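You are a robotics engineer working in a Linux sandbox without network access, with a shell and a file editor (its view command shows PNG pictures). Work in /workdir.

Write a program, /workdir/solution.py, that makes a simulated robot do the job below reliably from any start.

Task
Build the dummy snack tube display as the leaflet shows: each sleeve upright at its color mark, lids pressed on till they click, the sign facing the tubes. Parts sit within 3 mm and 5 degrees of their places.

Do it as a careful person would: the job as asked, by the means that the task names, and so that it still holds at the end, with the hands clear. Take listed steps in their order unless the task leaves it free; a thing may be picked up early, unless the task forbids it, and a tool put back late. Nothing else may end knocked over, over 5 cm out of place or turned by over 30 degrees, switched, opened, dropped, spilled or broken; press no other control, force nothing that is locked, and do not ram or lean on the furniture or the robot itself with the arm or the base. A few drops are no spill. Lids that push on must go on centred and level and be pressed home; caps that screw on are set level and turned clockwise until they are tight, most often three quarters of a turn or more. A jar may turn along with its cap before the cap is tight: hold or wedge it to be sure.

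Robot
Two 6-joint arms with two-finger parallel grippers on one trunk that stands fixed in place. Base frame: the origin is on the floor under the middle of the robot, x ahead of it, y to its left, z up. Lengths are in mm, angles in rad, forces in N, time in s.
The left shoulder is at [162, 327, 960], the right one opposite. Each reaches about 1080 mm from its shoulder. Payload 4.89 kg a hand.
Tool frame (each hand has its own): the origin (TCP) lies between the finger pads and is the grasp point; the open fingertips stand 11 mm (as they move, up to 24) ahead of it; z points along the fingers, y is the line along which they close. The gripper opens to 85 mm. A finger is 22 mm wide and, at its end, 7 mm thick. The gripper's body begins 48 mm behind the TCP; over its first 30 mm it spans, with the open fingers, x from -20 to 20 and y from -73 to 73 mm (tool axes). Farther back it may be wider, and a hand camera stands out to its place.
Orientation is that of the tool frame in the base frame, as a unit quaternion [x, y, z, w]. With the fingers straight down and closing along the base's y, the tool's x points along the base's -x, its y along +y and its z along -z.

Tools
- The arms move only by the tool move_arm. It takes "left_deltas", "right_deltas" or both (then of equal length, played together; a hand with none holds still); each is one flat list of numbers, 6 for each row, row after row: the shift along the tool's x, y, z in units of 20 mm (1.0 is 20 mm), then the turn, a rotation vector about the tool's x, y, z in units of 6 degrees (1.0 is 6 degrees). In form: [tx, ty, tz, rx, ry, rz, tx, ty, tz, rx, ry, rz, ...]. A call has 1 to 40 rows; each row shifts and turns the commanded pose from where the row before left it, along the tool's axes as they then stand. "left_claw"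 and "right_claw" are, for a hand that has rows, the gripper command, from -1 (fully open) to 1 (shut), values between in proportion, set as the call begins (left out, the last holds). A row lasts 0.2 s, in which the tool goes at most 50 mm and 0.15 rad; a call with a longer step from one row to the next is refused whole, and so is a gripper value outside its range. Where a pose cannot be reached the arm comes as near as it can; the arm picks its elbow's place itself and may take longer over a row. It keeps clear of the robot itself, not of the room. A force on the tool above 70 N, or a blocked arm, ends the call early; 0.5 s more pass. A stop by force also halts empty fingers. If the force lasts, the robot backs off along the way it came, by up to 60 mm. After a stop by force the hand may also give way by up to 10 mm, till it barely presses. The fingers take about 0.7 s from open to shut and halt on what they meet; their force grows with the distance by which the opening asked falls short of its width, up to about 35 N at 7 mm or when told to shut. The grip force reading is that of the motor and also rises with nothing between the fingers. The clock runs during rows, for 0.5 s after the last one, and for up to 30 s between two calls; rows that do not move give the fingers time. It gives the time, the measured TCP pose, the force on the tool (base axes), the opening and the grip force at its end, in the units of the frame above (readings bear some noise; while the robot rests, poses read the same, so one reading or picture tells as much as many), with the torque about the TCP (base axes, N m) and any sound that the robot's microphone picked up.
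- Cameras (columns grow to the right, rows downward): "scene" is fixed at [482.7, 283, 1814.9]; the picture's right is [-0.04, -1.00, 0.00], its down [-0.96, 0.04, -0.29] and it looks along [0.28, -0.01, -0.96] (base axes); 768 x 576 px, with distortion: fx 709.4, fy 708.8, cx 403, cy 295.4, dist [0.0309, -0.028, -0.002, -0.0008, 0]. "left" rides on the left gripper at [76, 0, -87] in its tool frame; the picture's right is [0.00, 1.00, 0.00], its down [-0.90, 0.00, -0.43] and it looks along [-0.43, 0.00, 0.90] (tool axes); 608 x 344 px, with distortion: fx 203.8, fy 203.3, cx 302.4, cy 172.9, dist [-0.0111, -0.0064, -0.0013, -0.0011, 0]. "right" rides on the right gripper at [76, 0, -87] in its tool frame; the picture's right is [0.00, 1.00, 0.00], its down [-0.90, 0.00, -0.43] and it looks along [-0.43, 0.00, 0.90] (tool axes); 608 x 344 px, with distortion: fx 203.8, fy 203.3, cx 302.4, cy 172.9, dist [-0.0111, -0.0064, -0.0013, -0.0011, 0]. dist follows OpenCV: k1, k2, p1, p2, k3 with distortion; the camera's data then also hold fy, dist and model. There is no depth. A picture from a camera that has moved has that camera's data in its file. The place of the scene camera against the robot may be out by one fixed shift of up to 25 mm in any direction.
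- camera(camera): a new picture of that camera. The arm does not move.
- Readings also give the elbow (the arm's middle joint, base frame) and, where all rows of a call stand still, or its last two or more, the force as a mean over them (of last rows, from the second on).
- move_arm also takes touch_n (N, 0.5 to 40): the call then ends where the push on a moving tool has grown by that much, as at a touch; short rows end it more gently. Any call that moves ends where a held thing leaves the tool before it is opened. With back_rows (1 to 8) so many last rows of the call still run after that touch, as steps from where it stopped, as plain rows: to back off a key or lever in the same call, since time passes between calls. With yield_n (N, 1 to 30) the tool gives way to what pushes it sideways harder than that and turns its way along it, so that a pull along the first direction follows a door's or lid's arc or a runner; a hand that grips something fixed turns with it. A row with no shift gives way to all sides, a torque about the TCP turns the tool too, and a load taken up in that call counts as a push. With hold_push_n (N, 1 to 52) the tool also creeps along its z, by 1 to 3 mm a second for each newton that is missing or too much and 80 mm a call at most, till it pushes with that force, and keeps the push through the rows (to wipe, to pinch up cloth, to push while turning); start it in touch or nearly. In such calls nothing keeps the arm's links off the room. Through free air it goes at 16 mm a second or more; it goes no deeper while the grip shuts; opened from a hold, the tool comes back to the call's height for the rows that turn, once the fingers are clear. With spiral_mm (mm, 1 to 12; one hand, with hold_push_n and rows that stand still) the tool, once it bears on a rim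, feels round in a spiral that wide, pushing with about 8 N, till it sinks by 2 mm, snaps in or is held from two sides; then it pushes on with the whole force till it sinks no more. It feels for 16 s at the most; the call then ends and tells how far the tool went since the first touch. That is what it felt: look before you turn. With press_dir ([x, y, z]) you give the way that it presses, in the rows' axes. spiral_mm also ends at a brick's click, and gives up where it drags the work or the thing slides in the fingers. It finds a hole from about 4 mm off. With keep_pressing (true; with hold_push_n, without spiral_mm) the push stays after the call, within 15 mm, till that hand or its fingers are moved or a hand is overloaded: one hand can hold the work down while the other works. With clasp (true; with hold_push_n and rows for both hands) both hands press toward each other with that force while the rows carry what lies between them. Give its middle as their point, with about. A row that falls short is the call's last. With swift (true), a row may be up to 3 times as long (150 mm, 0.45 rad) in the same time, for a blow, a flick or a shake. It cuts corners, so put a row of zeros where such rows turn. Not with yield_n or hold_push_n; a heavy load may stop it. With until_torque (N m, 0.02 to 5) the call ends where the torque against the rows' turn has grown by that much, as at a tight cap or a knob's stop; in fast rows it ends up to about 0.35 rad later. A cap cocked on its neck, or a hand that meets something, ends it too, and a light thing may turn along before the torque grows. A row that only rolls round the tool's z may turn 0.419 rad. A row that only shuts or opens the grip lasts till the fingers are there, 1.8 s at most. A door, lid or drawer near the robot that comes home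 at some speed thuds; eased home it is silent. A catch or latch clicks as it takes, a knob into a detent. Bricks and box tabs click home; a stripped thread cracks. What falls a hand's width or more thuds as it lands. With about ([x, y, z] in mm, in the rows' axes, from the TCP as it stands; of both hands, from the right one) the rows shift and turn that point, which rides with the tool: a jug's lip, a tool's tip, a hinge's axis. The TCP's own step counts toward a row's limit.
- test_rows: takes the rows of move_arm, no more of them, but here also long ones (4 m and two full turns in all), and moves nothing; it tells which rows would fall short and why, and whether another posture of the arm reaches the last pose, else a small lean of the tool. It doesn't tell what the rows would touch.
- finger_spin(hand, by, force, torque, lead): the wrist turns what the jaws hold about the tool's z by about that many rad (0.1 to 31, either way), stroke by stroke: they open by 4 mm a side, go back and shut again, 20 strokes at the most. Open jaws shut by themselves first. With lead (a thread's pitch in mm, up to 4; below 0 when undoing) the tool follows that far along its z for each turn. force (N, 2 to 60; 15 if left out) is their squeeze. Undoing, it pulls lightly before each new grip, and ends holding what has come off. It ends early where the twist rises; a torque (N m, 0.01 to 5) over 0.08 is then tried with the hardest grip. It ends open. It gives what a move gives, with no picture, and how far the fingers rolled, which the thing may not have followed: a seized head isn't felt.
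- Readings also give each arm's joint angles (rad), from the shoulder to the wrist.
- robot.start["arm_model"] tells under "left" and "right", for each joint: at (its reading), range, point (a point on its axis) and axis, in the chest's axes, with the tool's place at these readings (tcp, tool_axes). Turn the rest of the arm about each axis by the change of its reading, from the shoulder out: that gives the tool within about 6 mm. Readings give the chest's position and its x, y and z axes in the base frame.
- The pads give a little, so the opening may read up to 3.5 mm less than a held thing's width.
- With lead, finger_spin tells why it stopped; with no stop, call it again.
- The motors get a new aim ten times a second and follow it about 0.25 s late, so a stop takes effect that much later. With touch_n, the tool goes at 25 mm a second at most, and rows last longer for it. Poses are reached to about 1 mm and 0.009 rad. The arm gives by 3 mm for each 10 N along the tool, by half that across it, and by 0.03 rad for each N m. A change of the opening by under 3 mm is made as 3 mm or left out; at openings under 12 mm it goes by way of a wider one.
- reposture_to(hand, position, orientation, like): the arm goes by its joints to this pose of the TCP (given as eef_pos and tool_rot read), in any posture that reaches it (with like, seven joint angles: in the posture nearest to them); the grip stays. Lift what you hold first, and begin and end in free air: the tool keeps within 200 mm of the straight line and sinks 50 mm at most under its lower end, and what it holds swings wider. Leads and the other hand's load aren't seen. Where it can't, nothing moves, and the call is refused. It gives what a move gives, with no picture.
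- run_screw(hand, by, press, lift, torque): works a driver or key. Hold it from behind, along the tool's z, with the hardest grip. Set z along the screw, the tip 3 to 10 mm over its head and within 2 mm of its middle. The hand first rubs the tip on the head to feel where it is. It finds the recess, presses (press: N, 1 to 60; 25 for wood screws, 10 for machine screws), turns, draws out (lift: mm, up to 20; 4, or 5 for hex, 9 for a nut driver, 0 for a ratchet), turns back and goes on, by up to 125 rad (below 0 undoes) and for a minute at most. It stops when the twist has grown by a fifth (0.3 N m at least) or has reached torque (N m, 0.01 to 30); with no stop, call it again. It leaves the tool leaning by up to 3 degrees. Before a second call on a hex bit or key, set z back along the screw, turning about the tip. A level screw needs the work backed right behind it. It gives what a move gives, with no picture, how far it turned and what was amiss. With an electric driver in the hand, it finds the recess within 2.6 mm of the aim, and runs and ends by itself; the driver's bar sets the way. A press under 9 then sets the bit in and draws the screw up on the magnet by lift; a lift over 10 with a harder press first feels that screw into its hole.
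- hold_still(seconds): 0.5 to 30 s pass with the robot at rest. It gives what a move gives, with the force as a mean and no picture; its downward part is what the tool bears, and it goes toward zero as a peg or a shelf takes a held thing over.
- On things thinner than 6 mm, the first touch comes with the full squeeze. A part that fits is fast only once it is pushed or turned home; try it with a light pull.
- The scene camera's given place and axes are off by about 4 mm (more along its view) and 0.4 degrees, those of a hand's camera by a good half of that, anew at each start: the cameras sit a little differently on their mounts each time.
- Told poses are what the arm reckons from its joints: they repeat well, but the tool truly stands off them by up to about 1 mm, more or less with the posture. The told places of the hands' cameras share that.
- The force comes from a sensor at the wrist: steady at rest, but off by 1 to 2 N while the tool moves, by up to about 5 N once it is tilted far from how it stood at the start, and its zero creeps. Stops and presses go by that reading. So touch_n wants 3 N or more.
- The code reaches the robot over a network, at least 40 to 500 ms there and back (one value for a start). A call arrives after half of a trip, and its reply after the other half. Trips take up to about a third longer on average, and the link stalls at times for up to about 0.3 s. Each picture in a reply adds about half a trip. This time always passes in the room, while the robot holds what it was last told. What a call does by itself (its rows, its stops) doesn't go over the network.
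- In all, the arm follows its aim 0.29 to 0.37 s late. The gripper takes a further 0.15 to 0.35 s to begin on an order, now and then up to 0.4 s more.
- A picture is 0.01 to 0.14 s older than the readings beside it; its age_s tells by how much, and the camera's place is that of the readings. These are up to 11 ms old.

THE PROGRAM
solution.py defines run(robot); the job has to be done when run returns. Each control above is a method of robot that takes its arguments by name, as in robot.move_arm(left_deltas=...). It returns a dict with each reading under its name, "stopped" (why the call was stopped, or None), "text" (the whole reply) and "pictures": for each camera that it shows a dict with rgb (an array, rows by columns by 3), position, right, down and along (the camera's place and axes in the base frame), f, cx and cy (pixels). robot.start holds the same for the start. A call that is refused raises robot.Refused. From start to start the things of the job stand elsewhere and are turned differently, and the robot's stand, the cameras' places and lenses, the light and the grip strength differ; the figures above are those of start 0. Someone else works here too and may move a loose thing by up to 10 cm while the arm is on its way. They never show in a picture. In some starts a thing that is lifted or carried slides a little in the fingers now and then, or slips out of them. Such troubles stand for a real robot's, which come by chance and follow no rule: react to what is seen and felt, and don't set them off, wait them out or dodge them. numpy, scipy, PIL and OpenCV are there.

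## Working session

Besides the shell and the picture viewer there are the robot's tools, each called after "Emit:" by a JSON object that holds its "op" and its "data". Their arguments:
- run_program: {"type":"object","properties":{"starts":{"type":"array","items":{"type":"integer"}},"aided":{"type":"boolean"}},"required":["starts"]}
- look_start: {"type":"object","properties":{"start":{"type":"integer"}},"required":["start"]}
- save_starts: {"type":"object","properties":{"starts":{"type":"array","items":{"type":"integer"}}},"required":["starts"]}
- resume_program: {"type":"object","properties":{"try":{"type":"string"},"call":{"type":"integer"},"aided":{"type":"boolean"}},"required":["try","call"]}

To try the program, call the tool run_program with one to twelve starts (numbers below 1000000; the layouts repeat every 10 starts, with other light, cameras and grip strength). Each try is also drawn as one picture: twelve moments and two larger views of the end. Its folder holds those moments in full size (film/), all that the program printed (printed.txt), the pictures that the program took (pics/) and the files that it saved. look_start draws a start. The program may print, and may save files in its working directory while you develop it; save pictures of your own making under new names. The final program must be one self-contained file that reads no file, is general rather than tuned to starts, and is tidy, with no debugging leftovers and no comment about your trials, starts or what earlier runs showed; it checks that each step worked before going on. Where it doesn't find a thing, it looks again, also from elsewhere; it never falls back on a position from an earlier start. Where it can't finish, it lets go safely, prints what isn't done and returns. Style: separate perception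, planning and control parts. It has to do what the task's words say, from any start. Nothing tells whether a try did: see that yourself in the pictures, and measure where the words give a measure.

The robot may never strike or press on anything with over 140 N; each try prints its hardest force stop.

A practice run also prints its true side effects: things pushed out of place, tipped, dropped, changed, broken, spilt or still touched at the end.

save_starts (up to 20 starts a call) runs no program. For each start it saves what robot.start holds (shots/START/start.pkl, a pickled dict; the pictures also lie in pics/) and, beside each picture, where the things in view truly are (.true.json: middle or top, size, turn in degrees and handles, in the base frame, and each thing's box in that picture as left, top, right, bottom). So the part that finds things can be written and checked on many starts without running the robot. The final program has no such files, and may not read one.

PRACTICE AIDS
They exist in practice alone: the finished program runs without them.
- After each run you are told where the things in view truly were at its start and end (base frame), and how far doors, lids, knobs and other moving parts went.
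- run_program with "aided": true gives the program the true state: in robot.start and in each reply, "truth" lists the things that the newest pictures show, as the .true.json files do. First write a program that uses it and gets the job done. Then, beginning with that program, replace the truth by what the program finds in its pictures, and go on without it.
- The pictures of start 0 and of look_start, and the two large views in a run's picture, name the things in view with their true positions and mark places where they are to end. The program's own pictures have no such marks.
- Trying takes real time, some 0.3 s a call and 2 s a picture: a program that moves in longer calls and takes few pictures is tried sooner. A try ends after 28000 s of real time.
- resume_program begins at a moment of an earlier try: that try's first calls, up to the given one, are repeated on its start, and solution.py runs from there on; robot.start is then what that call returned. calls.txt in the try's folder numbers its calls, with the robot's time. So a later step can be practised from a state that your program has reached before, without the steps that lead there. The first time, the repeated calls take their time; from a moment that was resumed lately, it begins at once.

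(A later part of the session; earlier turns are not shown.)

```bash
cd /workdir; wc -l dev/p*.py; cat dev/p3_ctl.py
```

```text
   242 dev/p0_head.py
   471 dev/p1_see.py
   472 dev/p1_world.py
   659 dev/p2_plan.py
   139 dev/p3_ctl.py
   576 dev/p4_job.py
  2559 total


# ======================================================================================
# Control
# ======================================================================================

class Trouble(Exception):
    """A step did not go as planned."""


class Lost(Trouble):
    """The held part has left the fingers."""


class Hand:
    """Moves one hand and keeps its readings.

    Rows count from the commanded pose, which the robot doesn't tell; the aim keeps track of it.
    The camera's told place is steadier than the told tool pose, so each picture trims the latter.
    """

    def __init__(self, rig, name):
        self.rig, self.name = rig, name
        self.arm = Arm(name, rig.robot.start)
        self.trim, self.falls_short = ORIGIN, False
        self.aim = self.frame
        mount = self.frame.inverse() @ camera_frame(rig.robot.start["pictures"][name])
        usual = np.linalg.norm(mount.p - HAND_CAMERA.p) < 3 and angle_between(mount, HAND_CAMERA) < 0.01
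        self.mount = HAND_CAMERA if usual else mount

    def _reading(self, key):
        return self.rig.readings[f"{self.name}_{key}"]

    def _told_frame(self):
        return Frame(np.array(self._reading("eef_pos"), float), Rotation.from_quat(self._reading("tool_rot")).as_matrix())

    @property
    def frame(self):
        """The tool's measured frame."""
        told = self._told_frame()
        return Frame(self.trim.p + told.p, self.trim.R @ told.R)

    @property
    def yaw(self):
        return tool_pose(self.aim)[3]

    @property
    def opening(self):
        return float(self._reading("width"))

    @property
    def body(self):
        return self.arm.body(self.frame, self.opening)

    def picture(self):
        picture = self.rig.picture(self.name)
        seen, told = camera_frame(picture) @ self.mount.inverse(), self._told_frame()
        self.trim = Frame(seen.p - told.p, seen.R @ told.R.T)
        if not self.falls_short:
            twist = Rotation.from_matrix(seen.R @ self.aim.R.T).as_rotvec()
            play = np.linalg.norm(twist) < 0.02     # the joints' play evens out over several pictures
            self.aim = Frame(seen.p, turn((0.15 if play else 1.0) * twist) @ self.aim.R)
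        return picture

    def _call(self, rows, **options):
        """Why the call was stopped, if it was."""
        options[f"{self.name}_deltas"] = [float(value) for value in np.ravel(rows)]
        try:
            self.rig.move(**options)
        except self.rig.robot.Refused as refusal:
            return f"a move was refused: {refusal}"
        self.falls_short = "out of reach" in self.rig.readings["text"]
        return self.rig.readings["stopped"]

    def follow(self, frames, rest=0, opening=None, **options):
        """Runs through tool frames, one a row, then rests for some rows.

        Tells whether the touch that was asked for ended it. Any other stop is trouble.
        """
        rows = []
        for frame in frames:
            step = self.aim.inverse() @ frame
            rows.append(np.r_[step.p / 20, Rotation.from_matrix(step.R).as_rotvec() / math.radians(6)])
            self.aim = frame
        rows += [np.zeros(6)] * rest
        if opening is not None:
            options[f"{self.name}_claw"] = float(np.clip(1 - opening / 42.5, -1, 1))
        for first in range(0, len(rows), 40):
            stopped = self._call(rows[first:first + 40], **options)
            if stopped:
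                self.aim = Frame(self.frame.p, (self.aim if angle_between(self.aim, self.frame) < 0.02 else self.frame).R)
                if "as much as was asked" in stopped:
                    return True
                raise (Lost if "left the tool" in stopped else Trouble)(stopped)
        return False

    def line(self, *goals, step=20.0, **options):
        """Goes straight to one tool frame after the other."""
        frames = []
        for start, goal in zip((self.aim, *goals), goals):
            spin = Rotation.from_matrix(start.R.T @ goal.R).as_rotvec()
            count = max(1, math.ceil(max(np.linalg.norm(goal.p - start.p), 200 * np.linalg.norm(spin)) / step))
            frames += [Frame(start.p + share * (goal.p - start.p), start.R @ turn(share * spin))
                       for share in np.arange(1, count + 1) / count]
        return self.follow(frames, **options)

    def shift(self, by, **options):
        return self.line(self.aim.shifted(by), **options)

    def grip(self, opening):
        """Sets the fingers' opening and waits for them."""
        self.follow([], rest=3, opening=opening)
        return self.opening

    def back_off(self, distance=60.0):
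        self.line(backed(self.aim, distance), step=15.0, rest=2)

    def press_down(self, force):
        """Presses straight down and eases off again, giving way sideways so that nothing is dragged."""
        for push in (force, 1.5):
            self.follow([], rest=6, hold_push_n=push, yield_n=1.5, press_dir=[float(value) for value in -self.aim.R[2]])
        self.aim = self.frame


class Rig:
    """The robot: its newest readings, what it has heard and its two hands."""

    def __init__(self, robot):
        self.robot, self.readings = robot, robot.start
        self.hands = [Hand(self, name) for name in ("left", "right")]
        self.snaps = 0

    def move(self, **options):
        self.readings = self.robot.move_arm(**options)
        self.snaps += any("heard" in line and ("snap" in line or "click" in line)
                          for line in self.readings["text"].splitlines())

    def picture(self, camera):
        return self.robot.camera(camera=camera)["pictures"][camera]
```

```bash
cd /workdir; cat dev/p4_job.py
```

```text
# ======================================================================================
# The job
# ======================================================================================

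ATTEMPTS = 8
CALIBRATION_VIEWS = ((0.0, 0.0, 260), (0.0, 0.25, 215), (0.8, 0.0, 195), (1.6, 0.0, 240), (2.5, 0.0, 205),
                     (0.0, -0.4, 215), (-1.6, -0.4, 215), (-1.6, 0.0, 240))     # yaw, lean, distance
HOPS = [np.zeros(3)] * 2 + [radius * heading(angle) for radius, count in ((1.4, 6), (2.8, 8))
                            for angle in np.arange(count) * 2 * np.pi / count]
SIGN_HOPS = (0.0, 0.5, -0.5, 1.0, -1.0, 1.6, -1.6, 2.2, -2.2)      # across the slot
SIGN_BITE = 7.0     # how deep the sign's first corner goes before the rest follows


class Job:
    """Takes the leaflet's steps one by one, checking each.

    The arm that is nearer to the stand does the work; the other helps with what that one can't reach or see.
    """

    def __init__(self, robot):
        self.rig, self.world = Rig(robot), World()
        self.hand, self.helper = self.rig.hands
        self.grasp = None           # of the held thing
        self.attempt = 0            # how often the present step has been tried before
        self.in_trouble = False
        self.snaps_before = 0       # as the newest part was taken
        self.pressed = set()        # the pockets whose lids are home
        self.sign_home = False
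        self.sign_bias = 0.0        # across the slot, against the way that the sign was left leaning

    def other(self, hand):
        return self.helper if hand is self.hand else self.hand

    # ---- moving the empty hands

    def planner(self, hand):
        world, other = self.world, self.other(hand)
        obstacles = world.things() + [Body(other.body)] + [world.held] * (world.holder == other.name)
        return Planner(hand.arm, world, obstacles, self.attempt)

    def travel(self, hand, goal, opening=None, margin=20.0):
        """Takes a hand to a tool frame, over all loose parts. Tells whether there is a way."""
        planner = self.planner(hand)
        balls = np.vstack([hand_balls(width) for width in {hand.opening, hand.opening if opening is None else opening}])
        way = planner.way(hand.aim, goal, balls, margin, self.world.headroom())
        if way:
            hand.follow(planner.frames_along(way, 38.0), rest=2, opening=opening)
        return bool(way)

    def go(self, hand, goal, opening=None):
        """The same, if need be more closely past things, or by way of the hand's parking place."""
        if not (self.travel(hand, goal, opening) or self.travel(hand, goal, opening, 9.0)
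                or self.travel(hand, hand.arm.parked(), None, 9.0) and self.travel(hand, goal, opening, 9.0)):
            raise Trouble("there is no free way")

    def park(self, hand, bearing=0.6):
        goal = hand.arm.parked(bearing)
        if np.linalg.norm(goal.p - hand.frame.p) > 20 and hand.name != self.world.holder:
            self.go(hand, goal, 85.0)

    def get_clear(self):
        """After trouble, opens a hand that is down among the things and draws it back."""
        for hand in self.rig.hands:
            gap = self.planner(hand).rate([[hand.frame]], hand_balls(hand.opening))[1][0]
            if gap < 15 and hand.name != self.world.holder:
                hand.grip(min(hand.opening + 14, 85))
                hand.back_off()
        self.in_trouble = False

    # ---- looking

    def look(self, hand):
        view = View(hand.picture(), self.world.cameras[hand.name])
        view.mask_robot(np.vstack([hand.frame.carry(hand_balls(hand.opening)), self.other(hand).body]))
        return view

    def look_from_above(self):
        view = View(self.rig.picture("scene"), self.world.cameras["scene"])
        view.mask_robot(np.vstack([hand.body for hand in self.rig.hands]))
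        return view

    def look_at(self, hand, target, distance, cost=None, margin=25.0):
        """A view of a place from a cheap viewpoint, by default with the hand turned as it is. None if there is none."""
        for farther in (0, 60, 130):
            for tool in self.planner(hand).viewpoints(target, distance + farther, cost or posed_like(hand.yaw), margin):
                if self.travel(hand, tool, margin=margin - 5):
                    return self.look(hand)
        return None

    def get_bearings(self):
        """Finds the things, and the true places of the cameras against the stand."""
        world = self.world = World()
        for bearing in np.roll((0.6, 1.1, 0.1), -self.attempt):
            for hand in self.rig.hands:
                self.park(hand, bearing)
            scene = self.look_from_above()
            world.survey(scene)
            if world.stand and world.sign:
                break
        if world.stand is None:
            raise Trouble("the stand is not in sight")
        self.hand, self.helper = sorted(self.rig.hands,
                                        key=lambda hand: np.linalg.norm(hand.arm.mount - world.stand.frame.p))
        self.park(self.helper)
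        hand, as_seen = self.hand, world.stand.frame.p
        outward = hand.arm.bearing(as_seen)
        views = (self.look_at(hand, as_seen, 330, posed_like(outward + yaw), FAR) for yaw in (0.0, 0.8, -0.8))
        if not any(view and world.measure_stand(view) for view in views):
            raise Trouble("the hand's camera doesn't find the stand")
        world.align_scene(scene, as_seen)
        as_seen = world.stand.frame.p
        views = [self.look_at(hand, as_seen + STAND_HEIGHT * UP, distance, posed_like(outward + hand.arm.mirror[1] * yaw, lean))
                 for yaw, lean, distance in CALIBRATION_VIEWS]
        views = list(filter(None, views))
        if len(views) < 4 or not world.calibrate_hand(hand.name, views):
            raise Trouble("the views of the stand don't agree")
        world.align_scene(scene, as_seen)
        for view in views:
            world.review(view)
            world.survey(view)
        if not world.read_marks(views):
            raise Trouble("the marks can't be read")

    def views_of_table(self):
        """Looks from above, then with the hands from more and more places."""
        for hand in self.rig.hands:
            self.park(hand, (0.6, 1.1, 0.1)[self.attempt % 3])
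        yield self.look_from_above()
        for target, turned in search_targets(self.world):
            for hand in (self.hand, self.helper):
                view = self.look_at(hand, target, 300, posed_like(hand.arm.bearing(target) + turned))
                self.park(self.helper)
                if view:
                    yield view
                    break

    def search(self):
        """Looks for what is unaccounted for. In the end, it makes do with poorer likenesses."""
        world, views = self.world, []
        for view in self.views_of_table():
            views.append(view)
            world.review(view)
            world.survey(view)
            if world.is_complete():
                return
        for view in views:
            world.survey(view, FAINT)
        if not world.is_complete():
            world.ruled_out.clear()
            raise Trouble("not all things are found")

    def examine(self, part):
        """Looks at a doubted part from three sides, and feels whether a lid lies on its back."""
        world = self.world
        place = np.r_[part.centre[:2], world.table_z + 25]
        for hand in (self.hand, self.helper):
            self.park(self.other(hand))
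            directions = [heading(hand.arm.bearing(place) + aside) - 1.2 * UP for aside in (0.0, 1.9, -1.9)]
            views = list(filter(None, (self.look_at(hand, place, 260, looking_along(hand.yaw, direction), 30.0)
                                       for direction in directions)))
            if len(views) > 1:
                break
        else:
            world.loose.remove(part)
            raise Trouble("its place can't be seen")
        if world.locate(part, views) and part.kind == "lid" and part in world.loose and world.stands_free(part):
            tool = plan_press(self.planner(hand), part.frame.to_world(SHAPES["lid"].height * UP))
            if tool and self.feel(hand, tool) < -5:
                part.frame = part.frame @ upside_down(SHAPES["lid"].height)
            hand.shift(35 * UP * bool(tool), step=12.0, rest=2)

    def feel(self, hand, tool):
        """Lowers the shut fingertips till they touch. Returns how far above this tool frame that is."""
        self.go(hand, tool.shifted(30 * UP), 0.0)
        hand.picture()
        if not hand.line(tool.shifted(8 * UP), step=5.0, touch_n=4):
            hand.line(tool.shifted(-8 * UP), step=3.0, touch_n=4)
        return hand.frame.p[2] - tool.p[2]

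    # ---- handling a round part

    def take(self, hand, move):
        """Grips a part and carries it over its goal."""
        world, part, grasp, color = self.world, move.thing, move.grasp, move.thing.color
        self.park(self.other(hand))
        self.go(hand, look_pose(world, move.pick), move.opening)
        if part not in world.review(self.look(hand)) and not (part.sure and self.attempt > 1):
            world.doubt(part)
            raise Trouble(f"the {part.kind} is not where it was")
        ways_in = [move.pick, backed(move.pick, 20), backed(move.pick, 45)]
        spare, gap = self.planner(hand).without(part).rate([ways_in], hand_balls(move.opening))
        if part.color != color or spare[0] < 0 or gap[0] < 2:
            raise Trouble(f"the {part.kind} needs another grasp")
        part.sure = False
        if hand.line(backed(move.pick, 50), move.pick, touch_n=8, rest=1):
            raise Trouble(f"the fingers met something on their way to the {part.kind}")
        if world.measure(self.look(hand), part) is False:
            raise Trouble(f"the {part.kind} is no longer there")
        if np.linalg.norm(move.pick.p - hand.frame.p) > 1.2:
            hand.shift(move.pick.p - hand.frame.p, touch_n=8)
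        if not -7 < hand.grip(grasp.width - grasp.squeeze) - grasp.width < 3:
            raise Trouble(f"the grip on the {part.kind} failed")
        view = self.look(hand)
        part.frame = part.frame.shifted(-hand.frame.to_local(part.centre)[1] * hand.frame.R[:, 1])
        world.measure(view, part, least_share=0.25)
        part.sure, self.grasp, self.snaps_before = True, grasp, self.rig.snaps
        world.take_up(part, hand.name, hand.frame.inverse() @ part.frame)
        self.carry(hand, move.hover)

    def lift(self, hand):
        """The tool's frame once the held thing is clear, and the grasp as it now is."""
        world = self.world
        world.held.frame = hand.frame @ world.grip
        return (lift_pose(hand.arm, hand.aim, clear_height(world, world.held)),
                replace(self.grasp, frame=world.grip.inverse()))

    def carry(self, hand, hover):
        world, planner, (lift, grasp) = self.world, self.planner(hand), self.lift(hand)
        way = carrying_way(planner, world.held, grasp, lift, hover)
        if way is None:
            raise Trouble(f"there is no way for the {world.held.kind}")
        hand.line(lift, step=7.0)
        hand.follow(planner.frames_along(way, 22.0), rest=2)
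        world.held.frame = hand.frame @ world.grip

    def release(self, hand):
        self.world.let_go()
        hand.grip(self.grasp.width + 12)
        hand.back_off()

    def set_down(self, hand):
        """Lowers the held thing till it touches and lets go. How it comes to rest remains to be seen."""
        world, thing = self.world, self.world.held
        thing.frame = hand.frame @ world.grip
        hand.shift((world.table_z - 2 - thing.surface()[:, 2].min()) * UP, step=3.0, touch_n=4)
        thing.frame = hand.frame @ world.grip
        world.doubt(thing)
        self.release(hand)

    def holding_hand(self):
        return next(hand for hand in self.rig.hands if hand.name == self.world.holder)

    def put_aside(self):
        """Sets the held part down on the table, to be taken anew."""
        hand, (lift, grasp) = self.holding_hand(), self.lift(self.holding_hand())
        hover = plan_setting_down(self.planner(hand), self.world.held, grasp, lift)
        if hover is None:
            raise Trouble("there is no place for it")
        self.carry(hand, hover)
        self.set_down(hand)

    def relocate(self, part):
        """Leaves a part upright, or nearer to that, where the working arm can take it."""
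        for hand in (self.hand, self.helper):
            move = plan_relocation(self.planner(hand), part, self.hand.arm)
            if move:
                self.take(hand, move)
                self.world.measure_held(self.look(hand), hand.frame)
                return self.set_down(hand)
        self.world.doubt(part)
        raise Trouble(f"the {part.kind} can't be taken")

    def line_up(self, index, offset):
        """Brings the held part upright and just over its seat."""
        world, hand, part = self.world, self.hand, self.world.held
        shape = SHAPES[part.kind]
        for _ in range(5):
            view = self.look(hand)
            if not world.measure_held(view, hand.frame):
                if hand.grip(shape.grip_width - max(shape.squeeze, 10)) < shape.grip_width - 8:
                    raise Lost(f"the {part.kind} has left the fingers")
                raise Trouble(f"the {part.kind} is not seen in the fingers")
            if part.frame.tilt > 0.21:
                raise Trouble(f"the {part.kind} has turned in the fingers")
            if not world.measure_stand(view, [part]):
                raise Trouble("the stand is not where it was")
            error = world.seat(index, part.kind) + offset + (shape.entry - shape.seat + 3.5) * UP - part.frame.p
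            if np.linalg.norm(error[:2]) > 25:
                raise Trouble("the stand has been moved")
            if part.frame.tilt > 0.025:
                level = np.cross(part.frame.R[:, 2], UP)
                hand.line(hand.aim.turned(level, part.frame.p).shifted(error + 5 * UP), step=8.0, rest=2)
            elif np.linalg.norm(error[:2]) > 0.6 or abs(error[2]) > 2.5:
                hand.shift(error, step=6.0, rest=2)
            else:
                hand.aim = hand.aim.shifted(np.r_[error[:2], 0])
                return

    def insert(self, index):
        """Lowers the held part onto its seat, lifting and aiming anew where it lands on a rim."""
        world, hand, part = self.world, self.hand, self.world.held
        drop = SHAPES[part.kind].entry - SHAPES[part.kind].seat

        def height():
            return (hand.frame @ world.grip).p[2] - world.seat(index, part.kind)[2]

        for number, offset in enumerate(HOPS):
            self.line_up(index, offset)
            hand.shift(-(height() + 4) * UP, step=3.0 if drop < 30 else 4.5, touch_n=5)
            if height() > 2.5 and (part.kind == "lid" and number or part.kind == "sleeve" and height() < drop - 1.5):
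                hand.shift(-(height() + 6) * UP, step=3.0, touch_n=13)
            if height() < 2.5:
                part.frame = Frame(np.r_[(hand.frame @ world.grip).p[:2], world.seat(index, part.kind)[2]])
                return
            hand.line(Frame(hand.frame.p + (drop + 4 - height()) * UP, hand.aim.R), step=6.0, rest=2)
        raise Trouble(f"the {part.kind} doesn't go home")

    def add_part(self, kind):
        """Adds one part of a kind to a pocket that lacks it."""
        world, hand = self.world, self.hand
        parts = [part for part in world.loose if part.kind == kind]
        for part in parts:
            view = kind == "sleeve" and part.color is None and self.look_at(hand, part.centre, 210)
            if view:
                world.measure(view, part)
        plan = plan_seating(self.planner(hand), kind)
        if plan is None and not pairings(world, kind):
            for part in parts:
                world.doubt(part)
            raise Trouble("no sleeve shows the colour that is wanted")
        if plan is None:
            return self.relocate(parts[self.attempt % len(parts)])
        index, move = plan
        self.take(hand, move)
        self.insert(index)
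        part, part.sure = move.thing, False
        self.release(hand)
        view = self.look(hand)
        world.measure_stand(view, [part])
        if not world.measure_placed(view, part, index):
            raise Trouble(f"the {kind} doesn't sit right")
        world.stack(part, index)

    def press_lid(self, index):
        world, hand = self.world, self.hand
        tool = plan_press(self.planner(hand), world.stacks[index][-1].frame.p + SHAPES["lid"].height * UP)
        if tool is None:
            raise Trouble("the lid can't be reached")
        height = self.feel(hand, tool)
        for force in (30, 40, 50) if abs(height) < 4 else ():
            hand.press_down(force)
            if self.rig.snaps > self.snaps_before or force == 50 and self.attempt > 1:
                self.pressed.add(index)
                break
        hand.shift(35 * UP, step=12.0, rest=2)
        if index not in self.pressed:
            world.unstack(index)
            raise Trouble("the lid doesn't click home")

    # ---- handling the sign

    def inspect_sign(self, hand):
        """Measures the upright sign from both ends of its front, or as near to that as the arm gets."""
        world, sign, views = self.world, self.world.sign, []
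        for aside, across in ((-0.3, 0.6), (0.3, 0.6), (0.0, -0.6)):
            direction = sign.frame.R @ [aside, across, -0.8]
            view = self.look_at(hand, sign.centre, 290, looking_along(hand.yaw, direction), 35.0)
            if view and world.held and not views:
                world.measure_held(view, self.other(hand).frame)
            if view and world.sign_is_in_slot():
                world.register(view, 1.5)
            views += filter(None, [view])
            if len(views) >= 2 and world.measure_sign(views):
                return views
        if world.held is None:
            world.doubt(sign)
        raise Trouble("the sign is not where it was")

    def grip_sign(self, hand, move, views):
        world = self.world
        self.go(hand, look_pose(world, move.pick), move.opening)
        view = self.look(hand)
        if world.sign_is_gone(view) or not world.measure_sign(views + [view]):
            raise Trouble("the sign is not where it was")
        if hand.line(move.pick, touch_n=6, rest=1):
            raise Trouble("the fingers met something on their way to the sign")
        hand.picture()
        hand.shift(move.pick.p - hand.frame.p, rest=1)
        if not 1.0 < hand.grip(0.0) < 5.0:
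            raise Trouble("the grip on the sign failed")
        hand.picture()
        if world.held:
            self.release(self.other(hand))
        self.grasp = move.grasp
        world.take_up(world.sign, hand.name, between_pads(hand.frame.inverse() @ world.sign.frame))

    def fetch_sign(self):
        """Brings the sign over the slot, by way of the helper if the working arm can't reach it."""
        world, hand, helper = self.world, self.hand, self.helper
        if world.held is None and plan_sign(self.planner(hand)) is None:
            self.park(hand)
            views = self.inspect_sign(helper)
            move = plan_handover(self.planner(helper), self.planner(hand))
            if move is None:
                raise Trouble("the sign can't be taken")
            self.grip_sign(helper, move, views)
            self.carry(helper, move.hover)
        self.park(helper)
        views = self.inspect_sign(hand)
        move = plan_sign(self.planner(hand))
        if move is None:
            raise Trouble("the sign needs another grasp")
        self.grip_sign(hand, move, views)
        self.park(helper)
        self.carry(hand, move.hover)

    def measure_sign_in_hand(self):
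        """The holding hand's camera sees the sign only edge-on, so the helper sees whether it has slid."""
        world, helper, slot = self.world, self.helper, self.world.slot()
        front, back = (slot.R @ [0, side, -0.7] for side in (1, -1))
        view = self.look_at(helper, slot.p + 70 * UP, 340, looking_along(helper.yaw, front, back), 40.0)
        if view and world.register(view, 3.0) and world.measure_held(view, self.hand.frame):
            world.grip = between_pads(world.grip)

    def line_up_sign(self, corner, across):
        """Brings the sign's near corner just over the slot."""
        world, hand, sign = self.world, self.hand, self.world.sign
        for _ in range(3):
            view = self.look(hand)
            sign.frame = hand.frame @ world.grip
            if not world.measure_stand(view, [sign]):
                raise Trouble("the stand is not where it was")
            slot = world.slot()
            entry = sign_entry(slot, corner, 3.0).shifted(across * slot.R[:, 1])
            error = entry.to_world(corner) - sign.frame.to_world(corner)
            if np.linalg.norm(error) > 45:
                raise Trouble("the stand has been moved")
            if angle_between(entry, sign.frame) > 0.025:
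                hand.line(entry.shifted(6 * UP) @ world.grip.inverse(), step=5.0, rest=2)
            elif abs(error @ slot.R[:, 1]) > 0.4 or np.linalg.norm(error) > 1.5:
                hand.shift(error, step=5.0, rest=2)
            else:
                hand.aim = hand.aim.shifted(error * [1, 1, 0])
                return

    def insert_sign(self):
        """Sets the corner under the hand into the slot, then lets the rest of the edge follow."""
        world, hand, corner = self.world, self.hand, near_corner(self.world.grip.inverse())

        def held():
            world.sign.frame = hand.frame @ world.grip
            return world.sign.frame

        for number, across in enumerate(SIGN_HOPS):
            if number % 3 == 0:
                self.measure_sign_in_hand()
            self.line_up_sign(corner, across)
            slot = world.slot()
            hand.shift(-(3.0 + SIGN_BITE) * UP, step=1.0, touch_n=3)
            depth = SLOT_DEPTH - slot.to_local(held().to_world(corner))[2]
            if depth > SIGN_BITE - 2.5:
                break
            hand.shift((depth + 3.0) * UP, step=4.0, rest=2)
        else:
            raise Trouble("the sign doesn't find the slot")
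        hand.picture()
        press = math.copysign(2.0 + min(self.attempt, 3), corner[0])    # on the slot's end, so that the far corner fits
        error = corner + (press, 0, SLOT_DEPTH - SIGN_BITE) - slot.to_local(held().to_world(corner))
        hand.shift(slot.R @ (error * [1, 0, 1]), step=2.0, touch_n=5)
        hand.line(hand.aim.turned(math.asin(held().R[2, 0]) * slot.R[:, 1], held().to_world(corner)), step=2.0, touch_n=5)
        hand.shift(-0.7 * press * slot.R[:, 0], step=1.0)
        hand.shift(-(SLOT_DEPTH - SIGN_BITE + 3) * UP, step=2.0, touch_n=5)
        hand.picture()
        held()
        self.measure_sign_in_hand()
        if not world.sign_is_in_slot():
            raise Trouble("the sign doesn't go down the slot")

    def straddle_sign(self):
        """Brings the open fingers astride the sign in its slot."""
        hand, upright = self.hand, self.world.slot() @ self.grasp.frame
        self.go(hand, backed(upright, 55), SIGN_OPENING)
        hand.picture()
        if hand.line(upright, touch_n=6, rest=1):
            raise Trouble("the fingers met something on their way to the sign")

    def steady_sign(self):
        hand, slot = self.hand, self.world.slot()
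        for across, step in steadying_strokes(slot, hand.frame, hand.grip(STEADYING_OPENING)):
            hand.picture()
            error = across + self.sign_bias - slot.to_local(hand.frame.to_world(PAD))[1]
            hand.shift(error * slot.R[:, 1], step=step, rest=2)
        hand.back_off(50.0)

    def add_sign(self):
        world, hand, sign = self.world, self.hand, self.world.sign
        if world.holder == hand.name:
            self.carry(hand, sign_entry(world.slot(), near_corner(world.grip.inverse()), HOVER) @ world.grip.inverse())
        elif world.held or not world.sign_is_in_slot():
            self.fetch_sign()
        else:
            self.straddle_sign()
        if world.held:
            self.insert_sign()
            world.let_go()
        self.steady_sign()
        self.park(self.helper)
        sign.error = 2.0
        self.inspect_sign(hand)
        if world.sign_is_in_slot():
            self.sign_home = abs(world.sign_lean()) < 2.2
            self.sign_bias = np.clip(self.sign_bias - np.sign(world.sign_lean()), -2, 2)

    def find_sign(self):
        world = self.world
        world.rest = world.sign = None
        self.search()

    # ---- the whole

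    def next_step(self):
        """The name and the action of what is to be done next, or None."""
        world = self.world
        if self.in_trouble:
            return "getting clear", self.get_clear
        if world.marks is None:
            return "finding the stand", self.get_bearings
        if world.held and world.held.kind in SHAPES:
            return f"putting a {world.held.kind} aside", self.put_aside
        if world.held:
            return "setting up the sign", self.add_sign
        for part in world.loose:
            if not part.sure:
                return f"examining a {part.kind}", partial(self.examine, part)
        if not world.is_complete():
            return "finding all things", self.search
        if not world.sign.sure:
            return "finding the sign", self.find_sign
        for part in world.loose:
            if not world.stands_free(part):
                return f"setting a {part.kind} upright", partial(self.relocate, part)
        for index, stack in enumerate(world.stacks):
            if len(stack) == len(SHAPES) and index not in self.pressed:
                return "pressing a lid", partial(self.press_lid, index)
        for kind in SHAPES:
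            if world.open_pockets(kind):
                return f"adding a {kind}", partial(self.add_part, kind)
        return None if self.sign_home else ("setting up the sign", self.add_sign)

    def undone(self):
        """What the display still lacks."""
        lacks = [f"{list(SHAPES)[level]} {index + 1}" for level in range(len(SHAPES))
                 for index, stack in enumerate(self.world.stacks) if len(stack) <= level]
        lacks += [f"the press on lid {index + 1}" for index in range(3) if index not in self.pressed]
        return lacks + ["the sign"] * (not self.sign_home)

    def try_step(self, name, action):
        try:
            action()
        except Trouble as trouble:
            print(f"{name}: {trouble}")
            self.in_trouble = True
            if isinstance(trouble, Lost) and self.world.held:
                self.world.held.frame = self.holding_hand().frame @ self.world.grip
                self.world.doubt(self.world.let_go())

    def run(self):
        attempts = collections.Counter()
        while step := self.next_step():
            key = step[0], len(self.undone())
            self.attempt = attempts[key]
            attempts[key] += 1
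            if self.attempt == ATTEMPTS * (3 if self.in_trouble else 1):
                break
            self.try_step(*step)
        if self.world.held:
            self.try_step("letting go", partial(self.set_down, self.holding_hand()))
        for hand in self.rig.hands:
            self.try_step("parking", partial(self.park, hand))
        print(f"Not done: {', '.join(self.undone())}." if self.undone() else "The display is built.")


def run(robot):
    Job(robot).run()
```

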